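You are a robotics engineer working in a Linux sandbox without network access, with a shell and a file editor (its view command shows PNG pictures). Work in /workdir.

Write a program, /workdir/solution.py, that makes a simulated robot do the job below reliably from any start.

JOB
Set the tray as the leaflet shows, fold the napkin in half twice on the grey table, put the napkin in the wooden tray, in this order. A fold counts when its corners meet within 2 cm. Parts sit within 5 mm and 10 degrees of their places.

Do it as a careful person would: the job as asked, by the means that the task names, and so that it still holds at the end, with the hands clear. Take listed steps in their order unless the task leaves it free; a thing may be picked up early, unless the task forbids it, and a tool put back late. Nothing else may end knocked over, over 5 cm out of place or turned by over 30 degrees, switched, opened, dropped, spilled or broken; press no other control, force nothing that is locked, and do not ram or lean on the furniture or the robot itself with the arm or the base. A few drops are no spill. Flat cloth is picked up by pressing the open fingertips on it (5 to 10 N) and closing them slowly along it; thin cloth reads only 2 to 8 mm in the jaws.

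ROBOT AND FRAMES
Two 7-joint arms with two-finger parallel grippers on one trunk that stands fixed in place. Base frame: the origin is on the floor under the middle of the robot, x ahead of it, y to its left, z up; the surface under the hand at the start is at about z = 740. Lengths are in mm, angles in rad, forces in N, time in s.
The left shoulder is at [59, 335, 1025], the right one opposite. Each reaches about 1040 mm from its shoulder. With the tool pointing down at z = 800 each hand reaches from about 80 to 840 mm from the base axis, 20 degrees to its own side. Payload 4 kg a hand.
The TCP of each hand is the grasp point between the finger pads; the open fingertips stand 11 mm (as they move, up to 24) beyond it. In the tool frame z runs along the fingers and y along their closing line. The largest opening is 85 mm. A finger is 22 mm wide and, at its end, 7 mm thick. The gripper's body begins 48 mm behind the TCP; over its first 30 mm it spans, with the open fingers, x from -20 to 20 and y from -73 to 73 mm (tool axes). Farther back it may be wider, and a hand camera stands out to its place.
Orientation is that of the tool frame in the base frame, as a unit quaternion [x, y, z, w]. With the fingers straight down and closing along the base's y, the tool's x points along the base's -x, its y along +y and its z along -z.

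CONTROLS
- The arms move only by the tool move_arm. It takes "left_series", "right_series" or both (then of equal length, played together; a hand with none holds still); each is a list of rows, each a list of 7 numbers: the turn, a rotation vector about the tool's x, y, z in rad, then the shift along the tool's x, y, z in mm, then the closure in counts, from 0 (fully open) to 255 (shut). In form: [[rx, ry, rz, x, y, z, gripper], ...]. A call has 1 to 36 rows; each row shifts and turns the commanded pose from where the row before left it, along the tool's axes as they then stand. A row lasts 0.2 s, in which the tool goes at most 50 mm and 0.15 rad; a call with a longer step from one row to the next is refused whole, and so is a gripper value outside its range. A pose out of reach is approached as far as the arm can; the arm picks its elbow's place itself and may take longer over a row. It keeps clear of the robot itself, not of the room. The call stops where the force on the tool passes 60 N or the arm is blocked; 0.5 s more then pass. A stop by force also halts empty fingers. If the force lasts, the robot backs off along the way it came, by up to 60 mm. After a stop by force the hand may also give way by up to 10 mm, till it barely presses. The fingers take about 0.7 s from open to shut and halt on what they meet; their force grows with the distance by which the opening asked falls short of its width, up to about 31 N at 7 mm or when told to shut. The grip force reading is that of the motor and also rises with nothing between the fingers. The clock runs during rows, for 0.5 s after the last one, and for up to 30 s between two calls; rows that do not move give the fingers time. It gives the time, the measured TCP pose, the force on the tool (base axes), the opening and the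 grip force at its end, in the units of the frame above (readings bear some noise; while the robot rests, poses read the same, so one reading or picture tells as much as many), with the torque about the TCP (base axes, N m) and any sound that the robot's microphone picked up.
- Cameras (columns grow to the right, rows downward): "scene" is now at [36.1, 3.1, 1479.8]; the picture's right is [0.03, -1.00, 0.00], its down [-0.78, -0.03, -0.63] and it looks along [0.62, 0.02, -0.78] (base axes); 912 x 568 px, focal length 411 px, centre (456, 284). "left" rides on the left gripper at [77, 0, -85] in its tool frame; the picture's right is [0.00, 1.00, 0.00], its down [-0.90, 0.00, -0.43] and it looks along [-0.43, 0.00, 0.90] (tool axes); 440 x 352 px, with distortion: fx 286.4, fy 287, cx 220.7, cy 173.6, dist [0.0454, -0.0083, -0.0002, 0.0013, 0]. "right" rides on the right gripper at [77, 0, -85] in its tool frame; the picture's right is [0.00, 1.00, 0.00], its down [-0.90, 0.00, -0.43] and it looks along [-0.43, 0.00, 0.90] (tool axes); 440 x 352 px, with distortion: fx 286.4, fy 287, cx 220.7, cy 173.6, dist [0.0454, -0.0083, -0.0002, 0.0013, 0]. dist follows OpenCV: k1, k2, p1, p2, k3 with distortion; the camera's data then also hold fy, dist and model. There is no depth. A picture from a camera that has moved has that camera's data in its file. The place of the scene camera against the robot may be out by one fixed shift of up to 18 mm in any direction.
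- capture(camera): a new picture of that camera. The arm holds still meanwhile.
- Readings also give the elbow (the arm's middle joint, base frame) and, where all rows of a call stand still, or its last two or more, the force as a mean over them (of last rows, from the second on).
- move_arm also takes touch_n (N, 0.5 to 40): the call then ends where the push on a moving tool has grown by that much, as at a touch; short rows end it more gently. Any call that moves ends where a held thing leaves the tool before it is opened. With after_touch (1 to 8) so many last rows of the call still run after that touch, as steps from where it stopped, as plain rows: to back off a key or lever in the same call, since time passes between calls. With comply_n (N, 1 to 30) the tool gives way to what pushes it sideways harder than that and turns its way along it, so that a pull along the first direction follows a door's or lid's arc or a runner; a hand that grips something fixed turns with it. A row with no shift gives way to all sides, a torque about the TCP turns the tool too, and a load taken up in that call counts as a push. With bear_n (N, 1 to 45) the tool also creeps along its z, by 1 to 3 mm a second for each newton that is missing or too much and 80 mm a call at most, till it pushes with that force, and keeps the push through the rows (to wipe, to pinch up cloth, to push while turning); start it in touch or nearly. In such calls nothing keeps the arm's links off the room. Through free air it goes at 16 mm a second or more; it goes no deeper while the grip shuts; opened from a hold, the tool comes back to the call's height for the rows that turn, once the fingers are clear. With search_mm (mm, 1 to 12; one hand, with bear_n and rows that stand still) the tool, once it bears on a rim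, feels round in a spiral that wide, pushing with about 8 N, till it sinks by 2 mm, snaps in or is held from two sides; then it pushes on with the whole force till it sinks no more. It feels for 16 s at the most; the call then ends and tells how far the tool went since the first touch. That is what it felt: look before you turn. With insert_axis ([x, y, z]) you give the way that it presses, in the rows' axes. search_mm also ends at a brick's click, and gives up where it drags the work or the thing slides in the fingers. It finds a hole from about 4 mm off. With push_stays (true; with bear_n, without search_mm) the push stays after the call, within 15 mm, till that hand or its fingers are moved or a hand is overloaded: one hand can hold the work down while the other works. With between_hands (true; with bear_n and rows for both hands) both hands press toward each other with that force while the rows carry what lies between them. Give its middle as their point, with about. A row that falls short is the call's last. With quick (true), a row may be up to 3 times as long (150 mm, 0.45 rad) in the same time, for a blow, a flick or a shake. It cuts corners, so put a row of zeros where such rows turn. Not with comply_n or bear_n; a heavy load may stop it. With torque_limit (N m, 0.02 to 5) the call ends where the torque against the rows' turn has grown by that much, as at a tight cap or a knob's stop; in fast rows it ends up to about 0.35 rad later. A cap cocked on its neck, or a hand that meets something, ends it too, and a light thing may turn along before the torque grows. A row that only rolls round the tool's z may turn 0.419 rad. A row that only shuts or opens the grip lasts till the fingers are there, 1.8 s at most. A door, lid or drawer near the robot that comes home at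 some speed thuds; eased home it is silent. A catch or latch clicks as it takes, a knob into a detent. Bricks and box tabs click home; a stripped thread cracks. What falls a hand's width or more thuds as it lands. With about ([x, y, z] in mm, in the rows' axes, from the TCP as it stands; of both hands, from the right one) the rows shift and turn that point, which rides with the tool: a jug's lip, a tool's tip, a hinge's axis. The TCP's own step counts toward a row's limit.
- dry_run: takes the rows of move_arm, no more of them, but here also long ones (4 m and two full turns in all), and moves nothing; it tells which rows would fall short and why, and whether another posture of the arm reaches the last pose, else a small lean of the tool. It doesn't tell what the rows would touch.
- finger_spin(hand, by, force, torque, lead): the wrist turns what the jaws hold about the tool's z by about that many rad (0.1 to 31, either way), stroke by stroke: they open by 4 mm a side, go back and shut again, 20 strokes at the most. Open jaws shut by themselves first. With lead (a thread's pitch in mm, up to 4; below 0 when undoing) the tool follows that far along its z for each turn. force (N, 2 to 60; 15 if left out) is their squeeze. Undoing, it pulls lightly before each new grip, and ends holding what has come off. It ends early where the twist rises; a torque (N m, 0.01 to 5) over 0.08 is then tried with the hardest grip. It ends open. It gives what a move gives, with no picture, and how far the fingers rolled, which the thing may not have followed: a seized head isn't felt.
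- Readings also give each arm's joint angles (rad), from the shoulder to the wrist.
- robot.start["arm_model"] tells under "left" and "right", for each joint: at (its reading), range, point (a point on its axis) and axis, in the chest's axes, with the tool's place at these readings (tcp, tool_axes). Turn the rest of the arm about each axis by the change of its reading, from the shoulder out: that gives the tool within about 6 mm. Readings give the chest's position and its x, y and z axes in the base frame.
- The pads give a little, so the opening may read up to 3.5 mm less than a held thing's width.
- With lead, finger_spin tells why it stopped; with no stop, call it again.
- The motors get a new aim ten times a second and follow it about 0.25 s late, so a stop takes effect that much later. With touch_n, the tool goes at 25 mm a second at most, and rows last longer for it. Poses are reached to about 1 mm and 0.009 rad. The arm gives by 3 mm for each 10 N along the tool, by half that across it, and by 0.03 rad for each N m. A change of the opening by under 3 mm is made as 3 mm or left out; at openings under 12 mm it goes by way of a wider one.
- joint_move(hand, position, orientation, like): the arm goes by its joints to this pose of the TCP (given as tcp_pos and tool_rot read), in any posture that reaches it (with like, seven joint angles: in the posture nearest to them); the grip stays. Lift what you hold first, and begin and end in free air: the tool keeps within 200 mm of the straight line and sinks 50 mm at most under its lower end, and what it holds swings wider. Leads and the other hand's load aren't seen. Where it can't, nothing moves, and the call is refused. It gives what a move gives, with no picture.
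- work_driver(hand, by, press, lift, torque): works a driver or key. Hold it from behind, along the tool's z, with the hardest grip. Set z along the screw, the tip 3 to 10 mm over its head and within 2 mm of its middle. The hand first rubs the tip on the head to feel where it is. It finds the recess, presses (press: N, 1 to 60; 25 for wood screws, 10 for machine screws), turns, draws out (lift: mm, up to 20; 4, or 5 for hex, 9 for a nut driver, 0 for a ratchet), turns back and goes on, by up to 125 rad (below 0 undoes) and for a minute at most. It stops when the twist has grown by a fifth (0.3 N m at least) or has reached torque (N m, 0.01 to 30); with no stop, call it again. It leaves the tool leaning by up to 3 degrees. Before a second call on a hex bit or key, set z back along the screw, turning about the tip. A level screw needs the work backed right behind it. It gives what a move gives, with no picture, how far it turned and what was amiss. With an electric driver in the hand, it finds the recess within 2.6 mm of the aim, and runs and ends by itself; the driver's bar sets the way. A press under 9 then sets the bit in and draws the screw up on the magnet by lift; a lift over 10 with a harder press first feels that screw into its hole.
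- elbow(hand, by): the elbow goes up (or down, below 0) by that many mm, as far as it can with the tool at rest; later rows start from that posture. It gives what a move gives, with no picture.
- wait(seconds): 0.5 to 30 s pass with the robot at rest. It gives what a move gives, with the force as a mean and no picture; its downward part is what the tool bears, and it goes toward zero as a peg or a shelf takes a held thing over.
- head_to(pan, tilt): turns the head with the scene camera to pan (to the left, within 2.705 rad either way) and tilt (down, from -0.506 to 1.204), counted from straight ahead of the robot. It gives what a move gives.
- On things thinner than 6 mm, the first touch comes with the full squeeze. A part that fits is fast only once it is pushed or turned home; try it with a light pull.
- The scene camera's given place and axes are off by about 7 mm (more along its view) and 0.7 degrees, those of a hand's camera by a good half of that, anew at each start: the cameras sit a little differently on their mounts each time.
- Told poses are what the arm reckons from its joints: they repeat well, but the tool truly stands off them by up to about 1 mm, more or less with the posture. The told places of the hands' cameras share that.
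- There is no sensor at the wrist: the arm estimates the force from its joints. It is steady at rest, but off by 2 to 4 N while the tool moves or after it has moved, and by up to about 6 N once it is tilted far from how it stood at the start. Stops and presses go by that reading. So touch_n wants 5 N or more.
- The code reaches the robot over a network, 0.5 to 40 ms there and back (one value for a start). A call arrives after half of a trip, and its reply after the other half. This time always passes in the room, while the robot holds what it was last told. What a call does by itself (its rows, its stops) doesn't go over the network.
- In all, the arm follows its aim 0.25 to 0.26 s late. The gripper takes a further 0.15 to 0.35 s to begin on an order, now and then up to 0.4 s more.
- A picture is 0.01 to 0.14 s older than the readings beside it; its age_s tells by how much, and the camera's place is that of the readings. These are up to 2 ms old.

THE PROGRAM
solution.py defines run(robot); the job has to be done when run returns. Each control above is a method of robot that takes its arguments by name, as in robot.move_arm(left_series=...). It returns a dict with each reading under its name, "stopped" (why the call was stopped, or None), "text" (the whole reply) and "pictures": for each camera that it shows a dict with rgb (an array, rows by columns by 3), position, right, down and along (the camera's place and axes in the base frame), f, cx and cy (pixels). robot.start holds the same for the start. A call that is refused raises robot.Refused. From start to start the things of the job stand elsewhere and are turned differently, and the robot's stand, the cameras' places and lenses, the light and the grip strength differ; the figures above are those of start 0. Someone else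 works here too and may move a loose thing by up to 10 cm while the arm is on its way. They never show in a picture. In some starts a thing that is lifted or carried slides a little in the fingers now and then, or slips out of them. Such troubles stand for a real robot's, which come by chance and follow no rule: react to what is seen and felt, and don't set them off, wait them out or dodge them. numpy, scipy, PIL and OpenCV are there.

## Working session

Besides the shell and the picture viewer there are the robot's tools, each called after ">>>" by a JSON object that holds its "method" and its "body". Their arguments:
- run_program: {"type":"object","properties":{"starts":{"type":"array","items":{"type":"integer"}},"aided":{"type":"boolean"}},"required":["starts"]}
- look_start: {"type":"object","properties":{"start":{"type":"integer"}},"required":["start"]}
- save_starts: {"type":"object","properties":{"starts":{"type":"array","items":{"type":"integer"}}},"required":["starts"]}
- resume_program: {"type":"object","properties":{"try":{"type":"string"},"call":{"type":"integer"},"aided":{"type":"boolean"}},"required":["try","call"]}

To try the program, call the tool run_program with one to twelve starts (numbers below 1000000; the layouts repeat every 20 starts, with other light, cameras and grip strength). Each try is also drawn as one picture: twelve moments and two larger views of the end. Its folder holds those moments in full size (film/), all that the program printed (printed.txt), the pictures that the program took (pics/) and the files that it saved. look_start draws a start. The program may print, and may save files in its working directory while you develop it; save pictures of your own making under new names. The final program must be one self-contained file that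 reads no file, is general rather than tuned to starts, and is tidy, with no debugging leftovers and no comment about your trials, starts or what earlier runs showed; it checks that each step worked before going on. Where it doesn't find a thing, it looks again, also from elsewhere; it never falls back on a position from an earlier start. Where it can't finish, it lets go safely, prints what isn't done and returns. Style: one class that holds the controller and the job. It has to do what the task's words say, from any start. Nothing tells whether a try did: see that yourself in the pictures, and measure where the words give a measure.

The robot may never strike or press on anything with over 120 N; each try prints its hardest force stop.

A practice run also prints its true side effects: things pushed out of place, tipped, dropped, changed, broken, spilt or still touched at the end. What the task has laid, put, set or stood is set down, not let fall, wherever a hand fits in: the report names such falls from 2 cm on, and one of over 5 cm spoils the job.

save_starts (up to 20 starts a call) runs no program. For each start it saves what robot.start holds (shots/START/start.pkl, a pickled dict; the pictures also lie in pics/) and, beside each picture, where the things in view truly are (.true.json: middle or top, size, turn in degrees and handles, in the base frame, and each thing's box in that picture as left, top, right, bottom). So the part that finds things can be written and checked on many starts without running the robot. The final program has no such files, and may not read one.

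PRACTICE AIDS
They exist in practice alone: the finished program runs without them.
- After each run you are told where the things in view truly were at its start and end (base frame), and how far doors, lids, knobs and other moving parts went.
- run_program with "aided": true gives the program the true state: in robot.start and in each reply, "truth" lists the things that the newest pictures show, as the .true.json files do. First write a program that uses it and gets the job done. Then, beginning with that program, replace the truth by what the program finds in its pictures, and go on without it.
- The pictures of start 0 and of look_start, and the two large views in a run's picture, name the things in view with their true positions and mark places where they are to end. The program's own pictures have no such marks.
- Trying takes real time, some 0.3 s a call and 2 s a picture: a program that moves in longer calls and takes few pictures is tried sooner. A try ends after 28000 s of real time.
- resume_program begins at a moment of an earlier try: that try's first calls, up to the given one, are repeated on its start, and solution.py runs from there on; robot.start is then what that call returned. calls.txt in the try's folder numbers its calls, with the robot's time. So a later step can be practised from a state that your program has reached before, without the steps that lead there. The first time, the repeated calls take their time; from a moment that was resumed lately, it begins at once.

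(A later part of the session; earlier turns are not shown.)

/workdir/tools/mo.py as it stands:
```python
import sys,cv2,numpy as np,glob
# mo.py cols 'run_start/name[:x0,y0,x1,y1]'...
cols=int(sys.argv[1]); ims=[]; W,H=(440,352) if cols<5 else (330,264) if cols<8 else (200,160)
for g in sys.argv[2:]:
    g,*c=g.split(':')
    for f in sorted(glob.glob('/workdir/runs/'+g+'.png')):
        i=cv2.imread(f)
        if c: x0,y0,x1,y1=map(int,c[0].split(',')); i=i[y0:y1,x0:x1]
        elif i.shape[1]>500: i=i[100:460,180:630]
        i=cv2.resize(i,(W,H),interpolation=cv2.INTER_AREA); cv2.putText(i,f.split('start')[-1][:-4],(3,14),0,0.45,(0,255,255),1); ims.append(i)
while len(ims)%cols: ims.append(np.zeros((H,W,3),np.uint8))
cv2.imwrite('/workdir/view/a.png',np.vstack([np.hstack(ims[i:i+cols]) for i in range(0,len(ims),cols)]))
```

```bash
cd /workdir && cat src/e_napkin.py
```

```text
    # ------------------------------------------------------------------ seeing the napkin

    @staticmethod
    def cloth_in(view):
        """Where the view shows the napkin, with its light stripes filled in."""
        kernel = np.ones((int(8 * view.scale) * 2 + 1,) * 2)
        return cv2.morphologyEx(np.uint8(view.hues["cloth"] & view.seen), cv2.MORPH_CLOSE, kernel)

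    def outline(self, pic, around, reach, height=0.0):
        """The napkin as this picture shows it within reach of a place, or None.

        Its corners run near right, near left, far left, far right. Lengths are those of its
        right and left side, widths those of its near and far side.
        """
        view = self.overhead(pic, around - reach, around + reach)
        rims = cv2.findContours(self.cloth_in(view), cv2.RETR_EXTERNAL, cv2.CHAIN_APPROX_NONE)[0]
        rims = [rim for rim in rims if cv2.contourArea(rim) > (70 * view.scale) ** 2]
        if not rims:
            return None
        i, j = max(rims, key=cv2.contourArea)[:, 0, ::-1].T
        foot = np.array([view.foot.real, view.foot.imag])
        points = foot + (view.low + np.c_[i, j] / view.scale - foot) * (1 - height / view.height)
        yaw = wrap(4 * np.radians(cv2.minAreaRect(np.float32(points))[2])) / 4
        axes = np.array([toward(yaw), left_of(toward(yaw))])
        corners = []
        for signs in ((-1, -1), (-1, 1), (1, 1), (1, -1)):
            out = points @ axes[:, :2].T * signs
            corners.append(out[out.sum(1) > out.sum(1).max() - 20].max(0) * signs @ axes + TABLE * Z)
        corners = np.array(corners)
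        return Record(corners=corners, middle=corners.mean(0), view=view,
                      yaw=heading(corners[2:].sum(0) - corners[:2].sum(0)),
                      lengths=apart(corners[[0, 1]], corners[[3, 2]]), widths=apart(corners[[0, 3]], corners[[1, 2]]),
                      whole=cv2.erode(np.uint8(view.seen), np.ones((5, 5)), borderValue=0)[i, j].all())

    def spot_napkin(self):
        """The napkin's rough place, by the head's camera."""
        for pan in (0.3, 0.0, 0.6, -0.4):
            self.now = self.robot.head_to(pan=pan, tilt=0.95)
            napkin = self.outline(self.picture("scene"), np.array([self.front + 300, 100, TABLE]), 560)
            if napkin:
                return napkin.middle
        raise RuntimeError("the napkin was not found")

    def see_napkin(self, around, distance, height=0.0):
        """Measures the napkin with the right camera, which looks again till it sees all of it."""
        for more in (0, 50, 50, 50, 0):
            target = around - 0.24 * distance * Y
            pic = self.look("right", target, distance, np.pi / 2 - heading(target - SHOULDER["right"]), 0.6)
            napkin = self.outline(pic, around, 320, height)
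            if napkin and napkin.whole:
                return napkin
            around = napkin.middle if napkin else self.spot_napkin()
            distance = max(distance + more, 1.6 * napkin.widths.max() if napkin else 470)
        raise RuntimeError("the napkin could not be seen whole")

    @staticmethod
    def folds(napkin):
        """How often the napkin is neatly folded in half, by its outline; None if it lies otherwise."""
        for count, (length, width) in enumerate(NAPKIN / np.array([(1, 1), (1, 2), (2, 2)])):
            if abs(np.r_[napkin.lengths - length, napkin.widths - width]).max() < 24:
                return count
        return None

    def lies_as_seen(self, napkin):
        """Whether the right camera still shows the napkin where it was measured."""
        view = self.overhead(self.picture("right"), napkin.middle - 220, napkin.middle + 220)
        at = (napkin.middle[:2] + grid(*[np.arange(-200, 200, 4)] * 2)) @ [1, 1j]
        at = at[self.sample(view, view.seen, at) & self.sample(napkin.view, napkin.view.seen, at)]
        before, now = (self.sample(each, self.cloth_in(each), at) for each in (napkin.view, view))
        return (before != now).sum() < 0.17 * before.sum()

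    def far_side(self, strip):
        """The far right corner of the strip under its raised half, and how much farther the left one lies."""
        pic, corner = self.picture("right"), strip.corners[3]
        pic.gap = None
        view = self.overhead(pic, corner - (25, 25, 0), corner + (45, 140, 0))
        points = view.low + np.argwhere(self.cloth_in(view)) / view.scale
        left, out = points[points[:, 1] > corner[1] + 115], points @ (1, -1)
        if not len(left) or out.max() < corner @ (1, -1, 0) - 25:
            return corner, 0.0
        right = points[out > out.max() - 20]
        return np.array([right[:, 0].max(), right[:, 1].min(), TABLE]), left[:, 0].max() - right[:, 0].max()

    # ------------------------------------------------------------------ handling cloth

    def reach(self, hand, point, axes, opening=0.0, sway=None):
        """The pose with the fingertips at the point, leant along sway as far as the arm needs."""
        sway = unit(flat(SHOULDER[hand] - point if sway is None else sway))
        for lean in sorted(np.arange(-1.2, 1.2, 0.02), key=abs):
            leant = tilted(axes, lean * sway)
            position = point - fingertip(opening) * leant[:, 2]
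            if NEAREST < self.stretch(hand, position, leant) < FARTHEST:
                return position, leant
        raise RuntimeError(f"the napkin is out of the {hand} arm's reach")

    @staticmethod
    def lower_tip_at(point, axes, opening):
        """The pose with the lower one of the two fingertips at the point."""
        downward = -np.sign(axes[2, 1]) * axes[:, 1]
        return point - fingertip(opening) * axes[:, 2] - downward * opening / 2, axes

    def tips(self, hand):
        """Where the shut fingertips are."""
        position, axes = self.pose(hand)
        return position + fingertip(0) * axes[:, 2]

    def has_cloth(self, *hands):
        return all(self.opening(hand) > 0.8 for hand in hands)

    def follow(self, stages, step):
        """Takes held cloth through stages, each a pose for one hand or both.

        Cloth that goes slack reads as a lost load; the hands then just go on.
        """
        for stage in stages:
            if "left" in stage and self.now["left_elbow"][1] > SHOULDER["left"][1] + 20:
                self.now = self.robot.elbow(hand="left", by=100)  # up, and so in from the wall
            for _ in range(4):
                stopped = self.move({hand: [pose] for hand, pose in stage.items()}, step=step)
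                if not stopped or "left the tool" not in stopped:
                    break
            if stopped or max(np.linalg.norm(self.pose(hand)[0] - pose[0]) for hand, pose in stage.items()) > 20:
                raise RuntimeError(f"the arms could not go on with the napkin: {stopped or 'out of reach'}")

    def press(self, poses, opening):
        """Sets the open fingertips down from above these poses and bears on the cloth."""
        self.move({hand: [(position + 40 * Z, axes, opening), (position,), ()]
                   for hand, (position, axes) in poses.items()}, step=35)
        self.move({hand: [(None, None, None, 5)] for hand in poses}, bear_n=PRESS)

    def lift_off(self, *hands):
        self.move({hand: [(self.pose(hand)[0] + 100 * Z,), (None, None, OPEN)] for hand in hands})

    def drag(self, way, opening):
        """The left hand presses on the cloth and slides it along a way of points and yaws."""
        poses = [self.reach("left", point + 9 * Z, tool(yaw), opening, toward(yaw)) for point, yaw in way]
        self.park("right")
        self.travel("left", poses[0][0] + 150 * Z, poses[0][1])
        self.press({"left": poses[0]}, opening)
        sunk = (self.pose("left")[0] - poses[0][0]) * Z
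        self.go("left", *[(position + sunk, axes) for position, axes in poses[1:]], step=9, turn=0.05, bear_n=PRESS)
        self.lift_off("left")
        self.park("left")

    def pinch(self, poses):
        """Pinches up a tuck at each pose. After a miss it spreads the cloth out again."""
        openings = [*np.linspace(PINCH, 13, 9), 0]
        self.press(poses, PINCH)
        self.move({hand: [(None, None, opening) for opening in openings[1:]] + [(None, None, None, 2)]
                   for hand in poses}, bear_n=PRESS)
        if self.has_cloth(*poses):
            return True
        self.move({hand: [(None, None, opening) for opening in openings[-2::-1]] for hand in poses}, bear_n=PRESS)
        self.lift_off(*poses)
        return False

    def clamp(self, y):
        """The right hand takes the corners that stand over the table's edge at y, by their faces."""
        def pose(ahead, height, opening=64):
            return self.lower_tip_at(point + ahead * toward(CLAMP_HEADING) + height * Z, axes, opening) + (opening,)

        point, axes = np.array([self.front - 16, y + CLAMP_DEPTH, TABLE]), pointing(CLAMP_HEADING, CLAMP_LEAN)
        self.travel("right", pose(-40, 140)[0], axes, most_twist=np.pi / 2)
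        stopped = self.go("right", pose(-42, -5), pose(-42, -38))
        if not stopped and not self.go("right", pose(-6, -38), pose(0, -2), step=12):
            self.go("right", *[pose(0, -2, opening) for opening in np.repeat((48, 32, 16), 2)], (None, None, 0))
            if self.has_cloth("right"):
                return True
        self.go("right", pose(0, -12, 30), pose(-42, -12, 30), pose(-42, 140, OPEN))
        return False

    def unclamp(self, *way):
        """Opens the right hand over its lower finger and draws that out by these shifts."""
        start, axes = self.tips("right"), self.pose("right")[1]
        self.go("right", self.lower_tip_at(start, axes, 14), (None, None, 14))
        self.go("right", *[self.lower_tip_at(start + shift, axes, 14) for shift in way], step=9)
        self.grip("right", OPEN)

    # ------------------------------------------------------------------ folding the napkin

    def place_for_folding(self, napkin):
        """Middle and yaw for the open napkin at which the hands reach its near and far side."""
        near, y, yaw = napkin.corners[:2].mean(0), self.lane + 120, 0.1
        reach = SHOULDER["right"][0] - 15 + np.sqrt((FARTHEST - 17) ** 2 - (y - SHOULDER["right"][1]) ** 2)
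        return np.array([max(self.front + 20, min(near[0], reach)), y, TABLE]) + NAPKIN / 2 * toward(yaw), yaw

    def shift_napkin(self, napkin, middle, yaw):
        """Drags the open napkin there, by the spot at which it also turns most nearly as it should."""
        plans = []
        for spot in np.r_[-125 + 1j * np.arange(-110, 70, 10), np.arange(-110, 30, 10) - 125j]:
            start = napkin.middle + abs(spot) * toward(np.angle(spot) + napkin.yaw)
            shift = middle + abs(spot) * toward(np.angle(spot) + yaw) - start
            turned = napkin.yaw
            for _ in range(10):
                lever = abs(spot) * left_of(toward(np.angle(spot) + turned))
                turned += lever @ shift / 10 / ((0.383 * NAPKIN) ** 2 + abs(spot) ** 2)
            cost = abs(turned - yaw) - 0.1 * unit(start - napkin.middle) @ unit(shift)
            plans.append((cost, [(start, napkin.yaw), (start + shift, turned)]))
        self.drag(min(plans, key=lambda plan: plan[0])[1], 50)

    def fold_first(self, napkin):
        """Lifts the open napkin by its middle line, so that it hangs in half, and lays it down so.

        The hands keep the lean with which they pinched, or the cloth would buckle beside the fingers.
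        """
        def stage(middle, yaw, height, holding=True):
            return {hand: self.reach(hand, middle + side * (half + 2) * toward(yaw) + height * Z,
                                     tool(yaw, holding * tool_angles(poses[hand][1])[1]))
                    for hand, side in zip(HANDS, (1, -1))}

        middle, yaw = napkin.middle, napkin.yaw
        half, hang = napkin.lengths.mean() / 2 - 15, (NAPKIN - PINCH) / 2
        poses = {hand: self.reach(hand, middle + side * half * toward(yaw) + 10 * Z, tool(yaw), PINCH, toward(yaw))
                 for hand, side in zip(HANDS, (1, -1))}
        self.travel("left", poses["left"][0] + 150 * Z, poses["left"][1])
        self.travel("right", poses["right"][0] + 140 * Z - 110 * Y, poses["right"][1])
        if not self.lies_as_seen(napkin) or not self.pinch(poses):
            return
        self.follow([stage(middle, yaw, height) for height in (30, hang + 30)], 15)
        edge = np.array([max(self.front + 5, 290) + NAPKIN / 2, max(self.lane - 20, 100), TABLE])
        arc = ((-5, hang + 25), (10, hang), (60, hang - 35), (hang + 2, 30), (hang + 15, 12), (hang + 25, 8))
        self.follow([stage(edge + y * Y, 0, height) for y, height in arc], 13)
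        self.move({hand: [(None, None, 30)] for hand in HANDS})
        self.follow([stage(edge + (hang + 45) * Y, 0, height, holding=False) for height in (50, 90)], 20)
        self.go("right", (self.pose("right")[0] + 80 * Z - 150 * Y, None, OPEN), step=35)
        self.grip("left", OPEN)

    def pull_over_edge(self, strip):
        """The left hand pulls the strip by its tuck till the near corners overhang. Gives the strip then."""
        self.go("left", (self.pose("left")[0] + 8 * Z,))
        for _ in range(3):
            strip = self.see_napkin(strip.middle, 310)
            near, far = strip.corners[[0, 3]]
            short = (far - (NAPKIN + 2) * unit(far - near))[0] - (self.front - OVERHANG)
            if short < 4:
                break
            tuck = flat(self.tips("left")) + short * (0.4 * Y - X) + (TABLE + 8) * Z
            self.follow([{"left": self.reach("left", tuck, self.pose("left")[1], sway=X)}], 9)
        return strip

    def fold_second(self, strip):
        """Turns the strip's near half over like a page: the left hand holds the crease, the right the corners."""
        def stage(point, turn, lead=0.0):
            right = pointing(CLAMP_HEADING, CLAMP_LEAN) @ Rotation.from_rotvec(0.86 * turn * Z).as_matrix()
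            tuck = point + (20 * np.cos(turn) + 15 * turn / np.pi + lead, span, -20 * np.sin(turn) - 5 * (turn > 3))
            return {"right": self.reach("right", point, right),
                    "left": self.reach("left", tuck, tilted(tool(np.pi / 2), 0.2 * turn / np.pi * X), sway=X)}

        along = unit(strip.corners[3] - strip.corners[0])
        point = strip.corners[0] + (PINCH / 2 + 1) * along + (NAPKIN / 2 - 16) * left_of(along)
        pose = self.reach("left", point + 9 * Z, tool(heading(left_of(along))), PINCH, left_of(along))
        self.travel("left", pose[0] + 150 * Z, pose[1])
        if not self.pinch({"left": pose}):
            return
        for _ in range(2):
            strip = self.pull_over_edge(strip)
            if self.clamp(strip.corners[0, 1] + 1):
                break
        else:
            raise RuntimeError("the napkin's corners could not be taken")
        start, depth = flat(self.tips("right")) + TABLE * Z, CLAMP_DEPTH + 6
        span, length = self.tips("left")[1] - start[1] + 3, strip.corners[3, 0] - start[0]
        rise = ((0.03, 40, 0.3, 0), (0.2, 100, 0.9, 0), (0.4, 125, 1.5, 0), (0.565, 115, 2.1, 12))
        self.follow([stage(start + (share * length, 0, height), turn, lead) for share, height, turn, lead in rise], 15)
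        fall = ((-87, 75, 2.6), (-52, 35, 2.9))
        self.follow([stage(strip.corners[3] + (x, depth, height), turn, 12) for x, height, turn in fall], 12)
        corner, slant = self.far_side(strip)
        self.follow([stage(corner + (-24, depth, 17), np.pi, slant - 2)], 12)
        self.smooth_tuck()
        self.unclamp(4 * Z - 43 * toward(CLAMP_HEADING), 70 * Z - 55 * toward(CLAMP_HEADING))
        self.lift_off("left")

    def smooth_tuck(self):
        """The left hand lets its tuck go and strokes it flat, just above the cloth below."""
        def pose(x, height):
            return self.reach("left", tuck + x * X + (9 + height) * Z, tool(np.pi / 2), sway=X)

        tuck, position = flat(self.tips("left")) + TABLE * Z, self.pose("left")[0]
        self.go("left", (position + 6 * Z,), (None, None, 40), (position + 45 * Z,))
        self.go("left", (*pose(-25, 40), 0), (None, None, None, 2))
        self.go("left", pose(-25, 0), (None, None, None, 2), pose(65, 0), step=8)

    def fold_napkin(self):
        """Folds till the napkin lies in quarters, looking after each move."""
        tray = self.on_tray(*box(0, 0, 380, 230, 0, corner=0).T[:3])
        self.lane = max(self.holder.at[1] + 100, tray[:, 1].max() + 45)
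        self.park("left")
        napkin = self.see_napkin(self.spot_napkin(), 470)
        for _ in range(9):
            folds, around, distance = self.folds(napkin), napkin.middle, 470
            if folds == 2:
                self.napkin = napkin
                return
            if folds == 1:
                self.fold_second(napkin)
                around, distance = self.tips("left") * (X + Y) + np.array([-100, -60, TABLE]), 280
            elif folds == 0:
                around, yaw = self.place_for_folding(napkin)
                if apart(around, napkin.middle) > 30 or abs(yaw - napkin.yaw) > 0.2:
                    self.shift_napkin(napkin, around, yaw)
                else:
                    self.fold_first(napkin)
                    around, distance = self.tips("left") * Y + np.array([max(self.front, 285) + 155, -100, TABLE]), 310
            else:
                break
            self.park("left")
            napkin = self.see_napkin(around, distance)
        raise RuntimeError("the napkin does not lie neatly folded")

    # ------------------------------------------------------------------ stowing the napkin

    def slide_to_edge(self, square, turn):
        """Slides the folded napkin, turning it, till its near side overhangs. Gives it as it then lies."""
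        goal = np.array([self.front - OVERHANG - 6 + NAPKIN / 4, max(self.lane + 100, 220), TABLE])
        for _ in range(3):
            start = square.corners[3] + (NAPKIN / 4 + 3) * np.sqrt(2) * toward(square.yaw + 3 * np.pi / 4)
            if not turn and abs(start - goal)[0] < 7 and abs(square.yaw) < 0.15:
                break
            yaws = np.linspace(0, turn - square.yaw, 6) - turn / 2
            self.drag([(point + 12 * left_of(toward(yaw)), yaw)
                       for point, yaw in zip(np.linspace(start, goal, 6), yaws)], 80)
            square, turn = self.see_napkin(goal, 280), 0
        return square

    def lay_in_tray(self):
        """Lifts the clamped napkin so that it hangs flat from its corners, and lays it down across the compartment."""
        def stage(point, direction, dip, skew=0.0):
            axes = tilted(pointing(direction, np.pi / 2), dip * toward(direction + skew))
            return {"right": self.reach("right", point, axes)}

        hang, start = 185, flat(self.tips("right")) + TABLE * Z
        aloft = start + 70 * unit(X + Y) + (hang + 110) * Z
        self.follow([stage(start + x * unit(X + Y) + height * Z, CLAMP_HEADING, np.pi / 2 - CLAMP_LEAN)
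                     for x, height in ((15, 35), (60, 130))] + [stage(aloft, 1.15, 0.47)], 18)
        self.travel("right", *stage(aloft, 0.2, 1.5, -0.6)["right"])  # by the joints, as the wrist passes straight
        yaw = wrap(2 * self.tray.yaw + np.pi) / 2
        end = self.on_tray(*COMPARTMENT, TRAY_FLOOR) - 37 * toward(yaw) + 60 * left_of(toward(yaw))
        arc = ((hang + 17, hang + 100, 1.45, -0.6), (hang + 17, hang + 10, 1.45, -0.6), (hang + 5, hang, 1.45, -0.6),
               (hang - 40, hang - 35, 1.45, -0.6), (64, 67, 1.3, -0.6), (28, 32, 1.1, -0.3), (0, 12, 1.07, 0))
        stages = [stage(end + x * toward(yaw - 0.85) + z * Z, yaw - 0.3, dip, skew) for x, z, dip, skew in arc]
        self.follow(stages[:2], 22)
        self.follow(stages[2:], 13)
        self.unclamp(*[height * Z - x * toward(yaw - 0.2) for x, height in ((25, 6), (50, 35), (50, 90))])

    def stow_napkin(self):
        """Carries the folded napkin into the tray's compartment by its four loose corners."""
        square = self.napkin
        for turn in (-np.pi / 2, 0, 0):
            square = self.slide_to_edge(square, turn)
            if self.clamp(square.corners[0, 1] + 3):
                break
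            square = self.see_napkin(square.middle, 280)
        else:
            raise RuntimeError("the folded napkin could not be taken")
        self.lay_in_tray()
        square = self.see_napkin(self.on_tray(*COMPARTMENT, 0), 280, TRAY_FLOOR)
        if self.folds(square) != 2 or self.off_tray(square.corners).max() > 0:
            raise RuntimeError("the napkin does not lie neatly in the tray")
```

```bash
cd /workdir && sed -n '268,$p' runs/064_start413/calls.txt | cut -c1-170; ls runs/064_start413/pics | tail -12; python3 tools/mo.py 3 '064_start413/pics/329_right' '064_start413/pics/332_right' '064_start413/pics/344_right' '064_start413/pics/358_right' '064_start413/pics/360_right' '064_start413/pics/371_right' '064_start413/pics/393_right' '064_start413/pics/322_right' '064_start413/pics/298_right'
```

```text
268 516.2 s move_arm
269 517.4 s move_arm
270 518.9 s move_arm
271 521.2 s elbow
272 523.3 s move_arm
273 524.4 s move_arm
274 525.1 s move_arm
275 526.2 s move_arm
276 527.3 s move_arm
277 528.4 s move_arm
278 530.2 s move_arm
279 531.7 s move_arm
280 532.6 s move_arm
281 535.9 s joint_move
282 544.2 s joint_move
283 544.2 s capture
284 550.2 s joint_move
285 552.1 s move_arm
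286 553.6 s move_arm
287 561.3 s move_arm
288 562.5 s move_arm
289 563.5 s joint_move
290 563.5 s capture
291 564.6 s move_arm
292 565.4 s joint_move
293 565.4 s capture
294 570.8 s joint_move
295 573.0 s move_arm
296 574.9 s move_arm
297 577.4 s move_arm
298 578.7 s move_arm
299 580.4 s move_arm
300 582.1 s move_arm
301 583.8 s move_arm
302 585.3 s move_arm
303 586.8 s move_arm
304 586.8 s capture
305 587.9 s move_arm
306 589.8 s move_arm
307 591.2 s move_arm
308 595.5 s move_arm
309 596.8 s move_arm
310 599.9 s move_arm
311 601.6 s move_arm
312 604.1 s move_arm
313 604.9 s move_arm
314 610.4 s joint_move
315 611.3 s move_arm
316 617.7 s joint_move
317 617.7 s capture
318 618.8 s joint_move
319 618.8 s capture
320 624.0 s joint_move
321 627.6 s joint_move
322 629.5 s move_arm
323 631.0 s move_arm
324 635.5 s move_arm
325 636.5 s move_arm
326 637.6 s move_arm
327 639.8 s joint_move
328 645.4 s joint_move
329 645.4 s capture
330 651.5 s joint_move
331 653.6 s move_arm
332 655.5 s move_arm
333 658.2 s move_arm
334 659.3 s move_arm
335 661.2 s move_arm
336 663.5 s move_arm
337 668.1 s joint_move
338 673.4 s move_arm
339 674.8 s move_arm
340 675.7 s move_arm
341 677.2 s move_arm
342 679.7 s move_arm
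343 681.2 s move_arm
344 682.3 s move_arm
345 683.6 s move_arm
346 687.1 s move_arm
347 688.8 s move_arm
348 689.5 s move_arm
349 693.9 s joint_move
350 693.9 s capture
351 700.0 s joint_move
352 700.7 s joint_move
332_right.json
332_right.png
344_right.json
344_right.png
358_right.json
358_right.png
360_right.json
360_right.png
371_right.json
371_right.png
393_right.json
393_right.png
```

View /workdir/view/a.png

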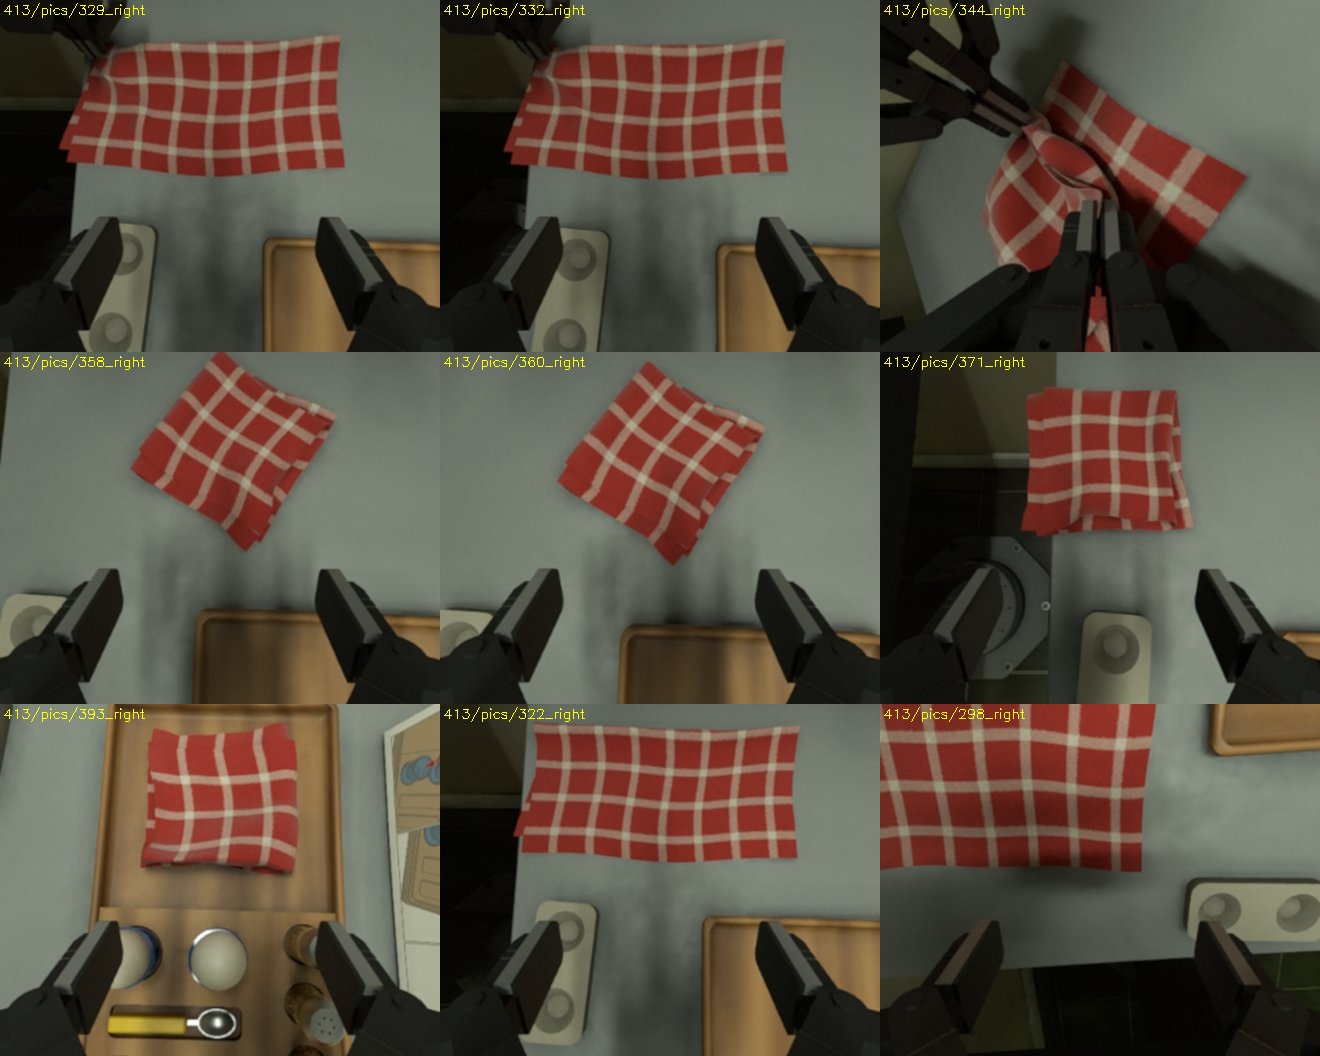

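```bash
cd /workdir && python3 tools/mo.py 3 '064_start413/pics/272_right' '064_start413/pics/275_right' '064_start413/pics/286_right' '064_start413/pics/288_right' '064_start413/pics/291_right' '064_start413/pics/293_right' '064_start413/pics/295_right' '064_start413/pics/298_right' '064_start413/pics/322_right'; sed -n '236,282p' runs/064_start413/calls.txt | tr '\n' ';'; ls runs/064_start413/film; cat tools/cz.py; cat exp/n4.py; cat tools/mk2.sh
```

```text
236 435.3 s joint_move;237 435.3 s capture;238 439.8 s joint_move;239 446.8 s joint_move;240 446.8 s capture;241 450.1 s move_arm;242 451.6 s move_arm;243 459.8 s move_arm;244 463.6 s move_arm;245 466.9 s move_arm;246 467.8 s move_arm;247 472.3 s joint_move;248 473.2 s move_arm;249 481.9 s joint_move;250 481.9 s capture;251 483.8 s joint_move;252 483.8 s capture;253 484.9 s joint_move;254 485.0 s capture;255 486.1 s joint_move;256 486.1 s capture;257 487.3 s joint_move;258 487.3 s capture;259 491.9 s joint_move;260 499.2 s joint_move;261 499.2 s capture;262 502.7 s move_arm;263 504.2 s move_arm;264 508.3 s move_arm;265 509.4 s move_arm;266 511.9 s move_arm;267 512.8 s elbow;268 516.2 s move_arm;269 517.4 s move_arm;270 518.9 s move_arm;271 521.2 s elbow;272 523.3 s move_arm;273 524.4 s move_arm;274 525.1 s move_arm;275 526.2 s move_arm;276 527.3 s move_arm;277 528.4 s move_arm;278 530.2 s move_arm;279 531.7 s move_arm;280 532.6 s move_arm;281 535.9 s joint_move;282 544.2 s joint_move;00_0s.png
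01_23s.png
02_54s.png
03_96s.png
04_131s.png
05_184s.png
06_232s.png
07_291s.png
08_364s.png
09_460s.png
10_573s.png
11_701s.png
import sys,glob,re,pickle,numpy as np
exec(open('/workdir/src/final.txt').read())
def load(f):
    k=pickle.load(open(f,'rb')); shot=k['pic']; j=BreakfastJob.__new__(BreakfastJob); j.mount={'right':k['mount']}; j.grey={'right':k['grey']}
    pic=Record(camera='right',rgb=shot["rgb"],position=np.array(shot["position"]),axes=np.array([shot["right"],shot["down"],shot["along"]]).T,focal=(shot["f"],shot.get("fy",shot["f"])),centre=(shot["cx"]-0.5,shot["cy"]-0.5),lens=shot.get("dist",np.zeros(5)),gap=OPEN)
    t=[t for t in k['truth'] if t['name']=='napkin'][0]; return j,pic,t
def stripe(j,n,corner,u,v):
    xs=np.arange(18,72,.5); P=corner[:2]+xs[:,None,None]*u[:2]+np.arange(10,24,2)[:,None]*v[:2]
    w=j.sample(n.view,n.view.warm,P@[1,1j],smooth=True).mean(1); w=np.convolve(w,np.ones(17)/17,'valid'); return xs[8+w.argmin()]
if __name__=='__main__':
  R=[]
  for r in sys.argv[1:]:
    for d in sorted(glob.glob('/workdir/runs/%s_*'%r)):
        L=open(d+'/log.txt').read().split('\n'); cl=[i for i,l in enumerate(L) if l.startswith('N clamp True')]
        if len(cl)<2: continue
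        num=lambda l:int(re.match(r'N p(\d+)',l)[1]); M=[l for l in L[:cl[1]] if re.match(r'N p\d.* M\d',l)]; E=[l for l in L[cl[1]:] if re.match(r'N p\d.* M\d',l)]
        if not E: continue
        o=[]
        for l,k,h in((M[0],2,0),(M[-1],3,0),(E[0],0,8)):
            j,pic,t=load(d+'/p%03d.pkl'%num(l)); n=j.outline(pic,np.array(t['centre'],float),320,h); c=n.corners
            u=unit(c[(k+3)%4]-c[k]); v=unit(c[(k+1)%4]-c[k]); K=np.array(t['own_corners'],float); a=(K[0]+K[1]-K[2]-K[3])/2
            o+=[np.linalg.norm(K[:,None]-K,axis=2).max(),a@u,a@v,stripe(j,n,c[k],u,v)-35]
        R.append(o); print(r,d[-3:],*[l[6:] for l in L if l.startswith('PAR')],' | '.join('M%2d a%3d,%3d c%3d'%tuple(np.round(o[i:i+4])) for i in(0,4,8)))
  R=np.array(R); print('mean',R.mean(0).round(1),'\nsd',R.std(0).round(1)); A=np.c_[np.ones(len(R)),R[:,9:11]]; w=np.linalg.lstsq(A,R[:,11],rcond=None)[0]; print(w.round(2),(A@w-R[:,11]).std().round(1))
import glob
def quick(s):
    s.robot.quiet=1; T=lambda n:[t for t in s.robot.start['truth'] if t['name']==n]
    fs=sorted(glob.glob('/workdir/runs/05[08]_start%d/p0[01]*.pkl'%START)); ks=[pickle.load(open(f,'rb')) for f in fs]
    if ks: k=[k for k in ks if k['camera']=='right' and k['mount'].any()][-1]; s.mount['right']=k['mount']; s.grey['right']=k['grey']
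    else: s.find_parts=lambda:0; s.find_things()
    s.front=T('grey table')[0]['top'][0]-345; t=T('breakfast tray')[0]; h=T('pulp holder')[0]
    s.learn_grey([s.picture('scene')],(s.front+20,-350),(s.front+130,400))
    s.tray=Record(at=np.r_[t['centre'][:2],TABLE],yaw=np.radians(t['yaw'])); s.holder=Record(kind='holder',at=np.r_[h['centre'][:2],TABLE],yaw=np.radians(h['yaw']),tilt=0); lane=h['centre'][1]+100
    s.park('left'); s.park('right'); slots=[s.on_tray(62,2-74*i,29) for i in (0,1)]
    for _ in range(5):
        s.robot.capture(camera='scene'); C=[t for t in s.robot.truth if t['name'] in('mustard lid','boiled egg') and t['centre'][1]>=lane-90 and s.off_tray(np.array(t['centre']))>0]
        if not C: break
        c=np.array(C[0]['centre']); egg=C[0]['name']=='boiled egg'
        E=[t['centre'] for t in s.robot.truth if t['name']=='boiled egg']
        z,q,w=(c[2]-10,max(slots,key=lambda q:apart(E,q).min()),43) if egg else (752,s.on_tray(135,0,33),12)
        R=tool(heading(c-SHOULDER['right']),0.3); p=np.r_[c[:2],z]-fingertip(w)*R[:,2]
        s.travel('right',p+Z*150,R); s.go('right',(p+Z*60,R,w+25),(p,),(None,None,w-8,4),(p+Z*100,),step=35)
        R=tool(0,0.3); p=q-fingertip(w)*R[:,2]; s.go('right',(p+Z*80,R),(p,),(None,None,w+25,4),(p+Z*100,),(None,None,OPEN),step=35); s.park('right')
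    s.find_things=s.set_tray=lambda:0
def main(s):
    quick(s); s.run()
AWAY=True
#!/bin/bash
cd /workdir; cat src/[a-z]_*.py > src/final.txt; cat src/final.txt src/dev.py $1 > solution.py; python3 -m py_compile solution.py
```

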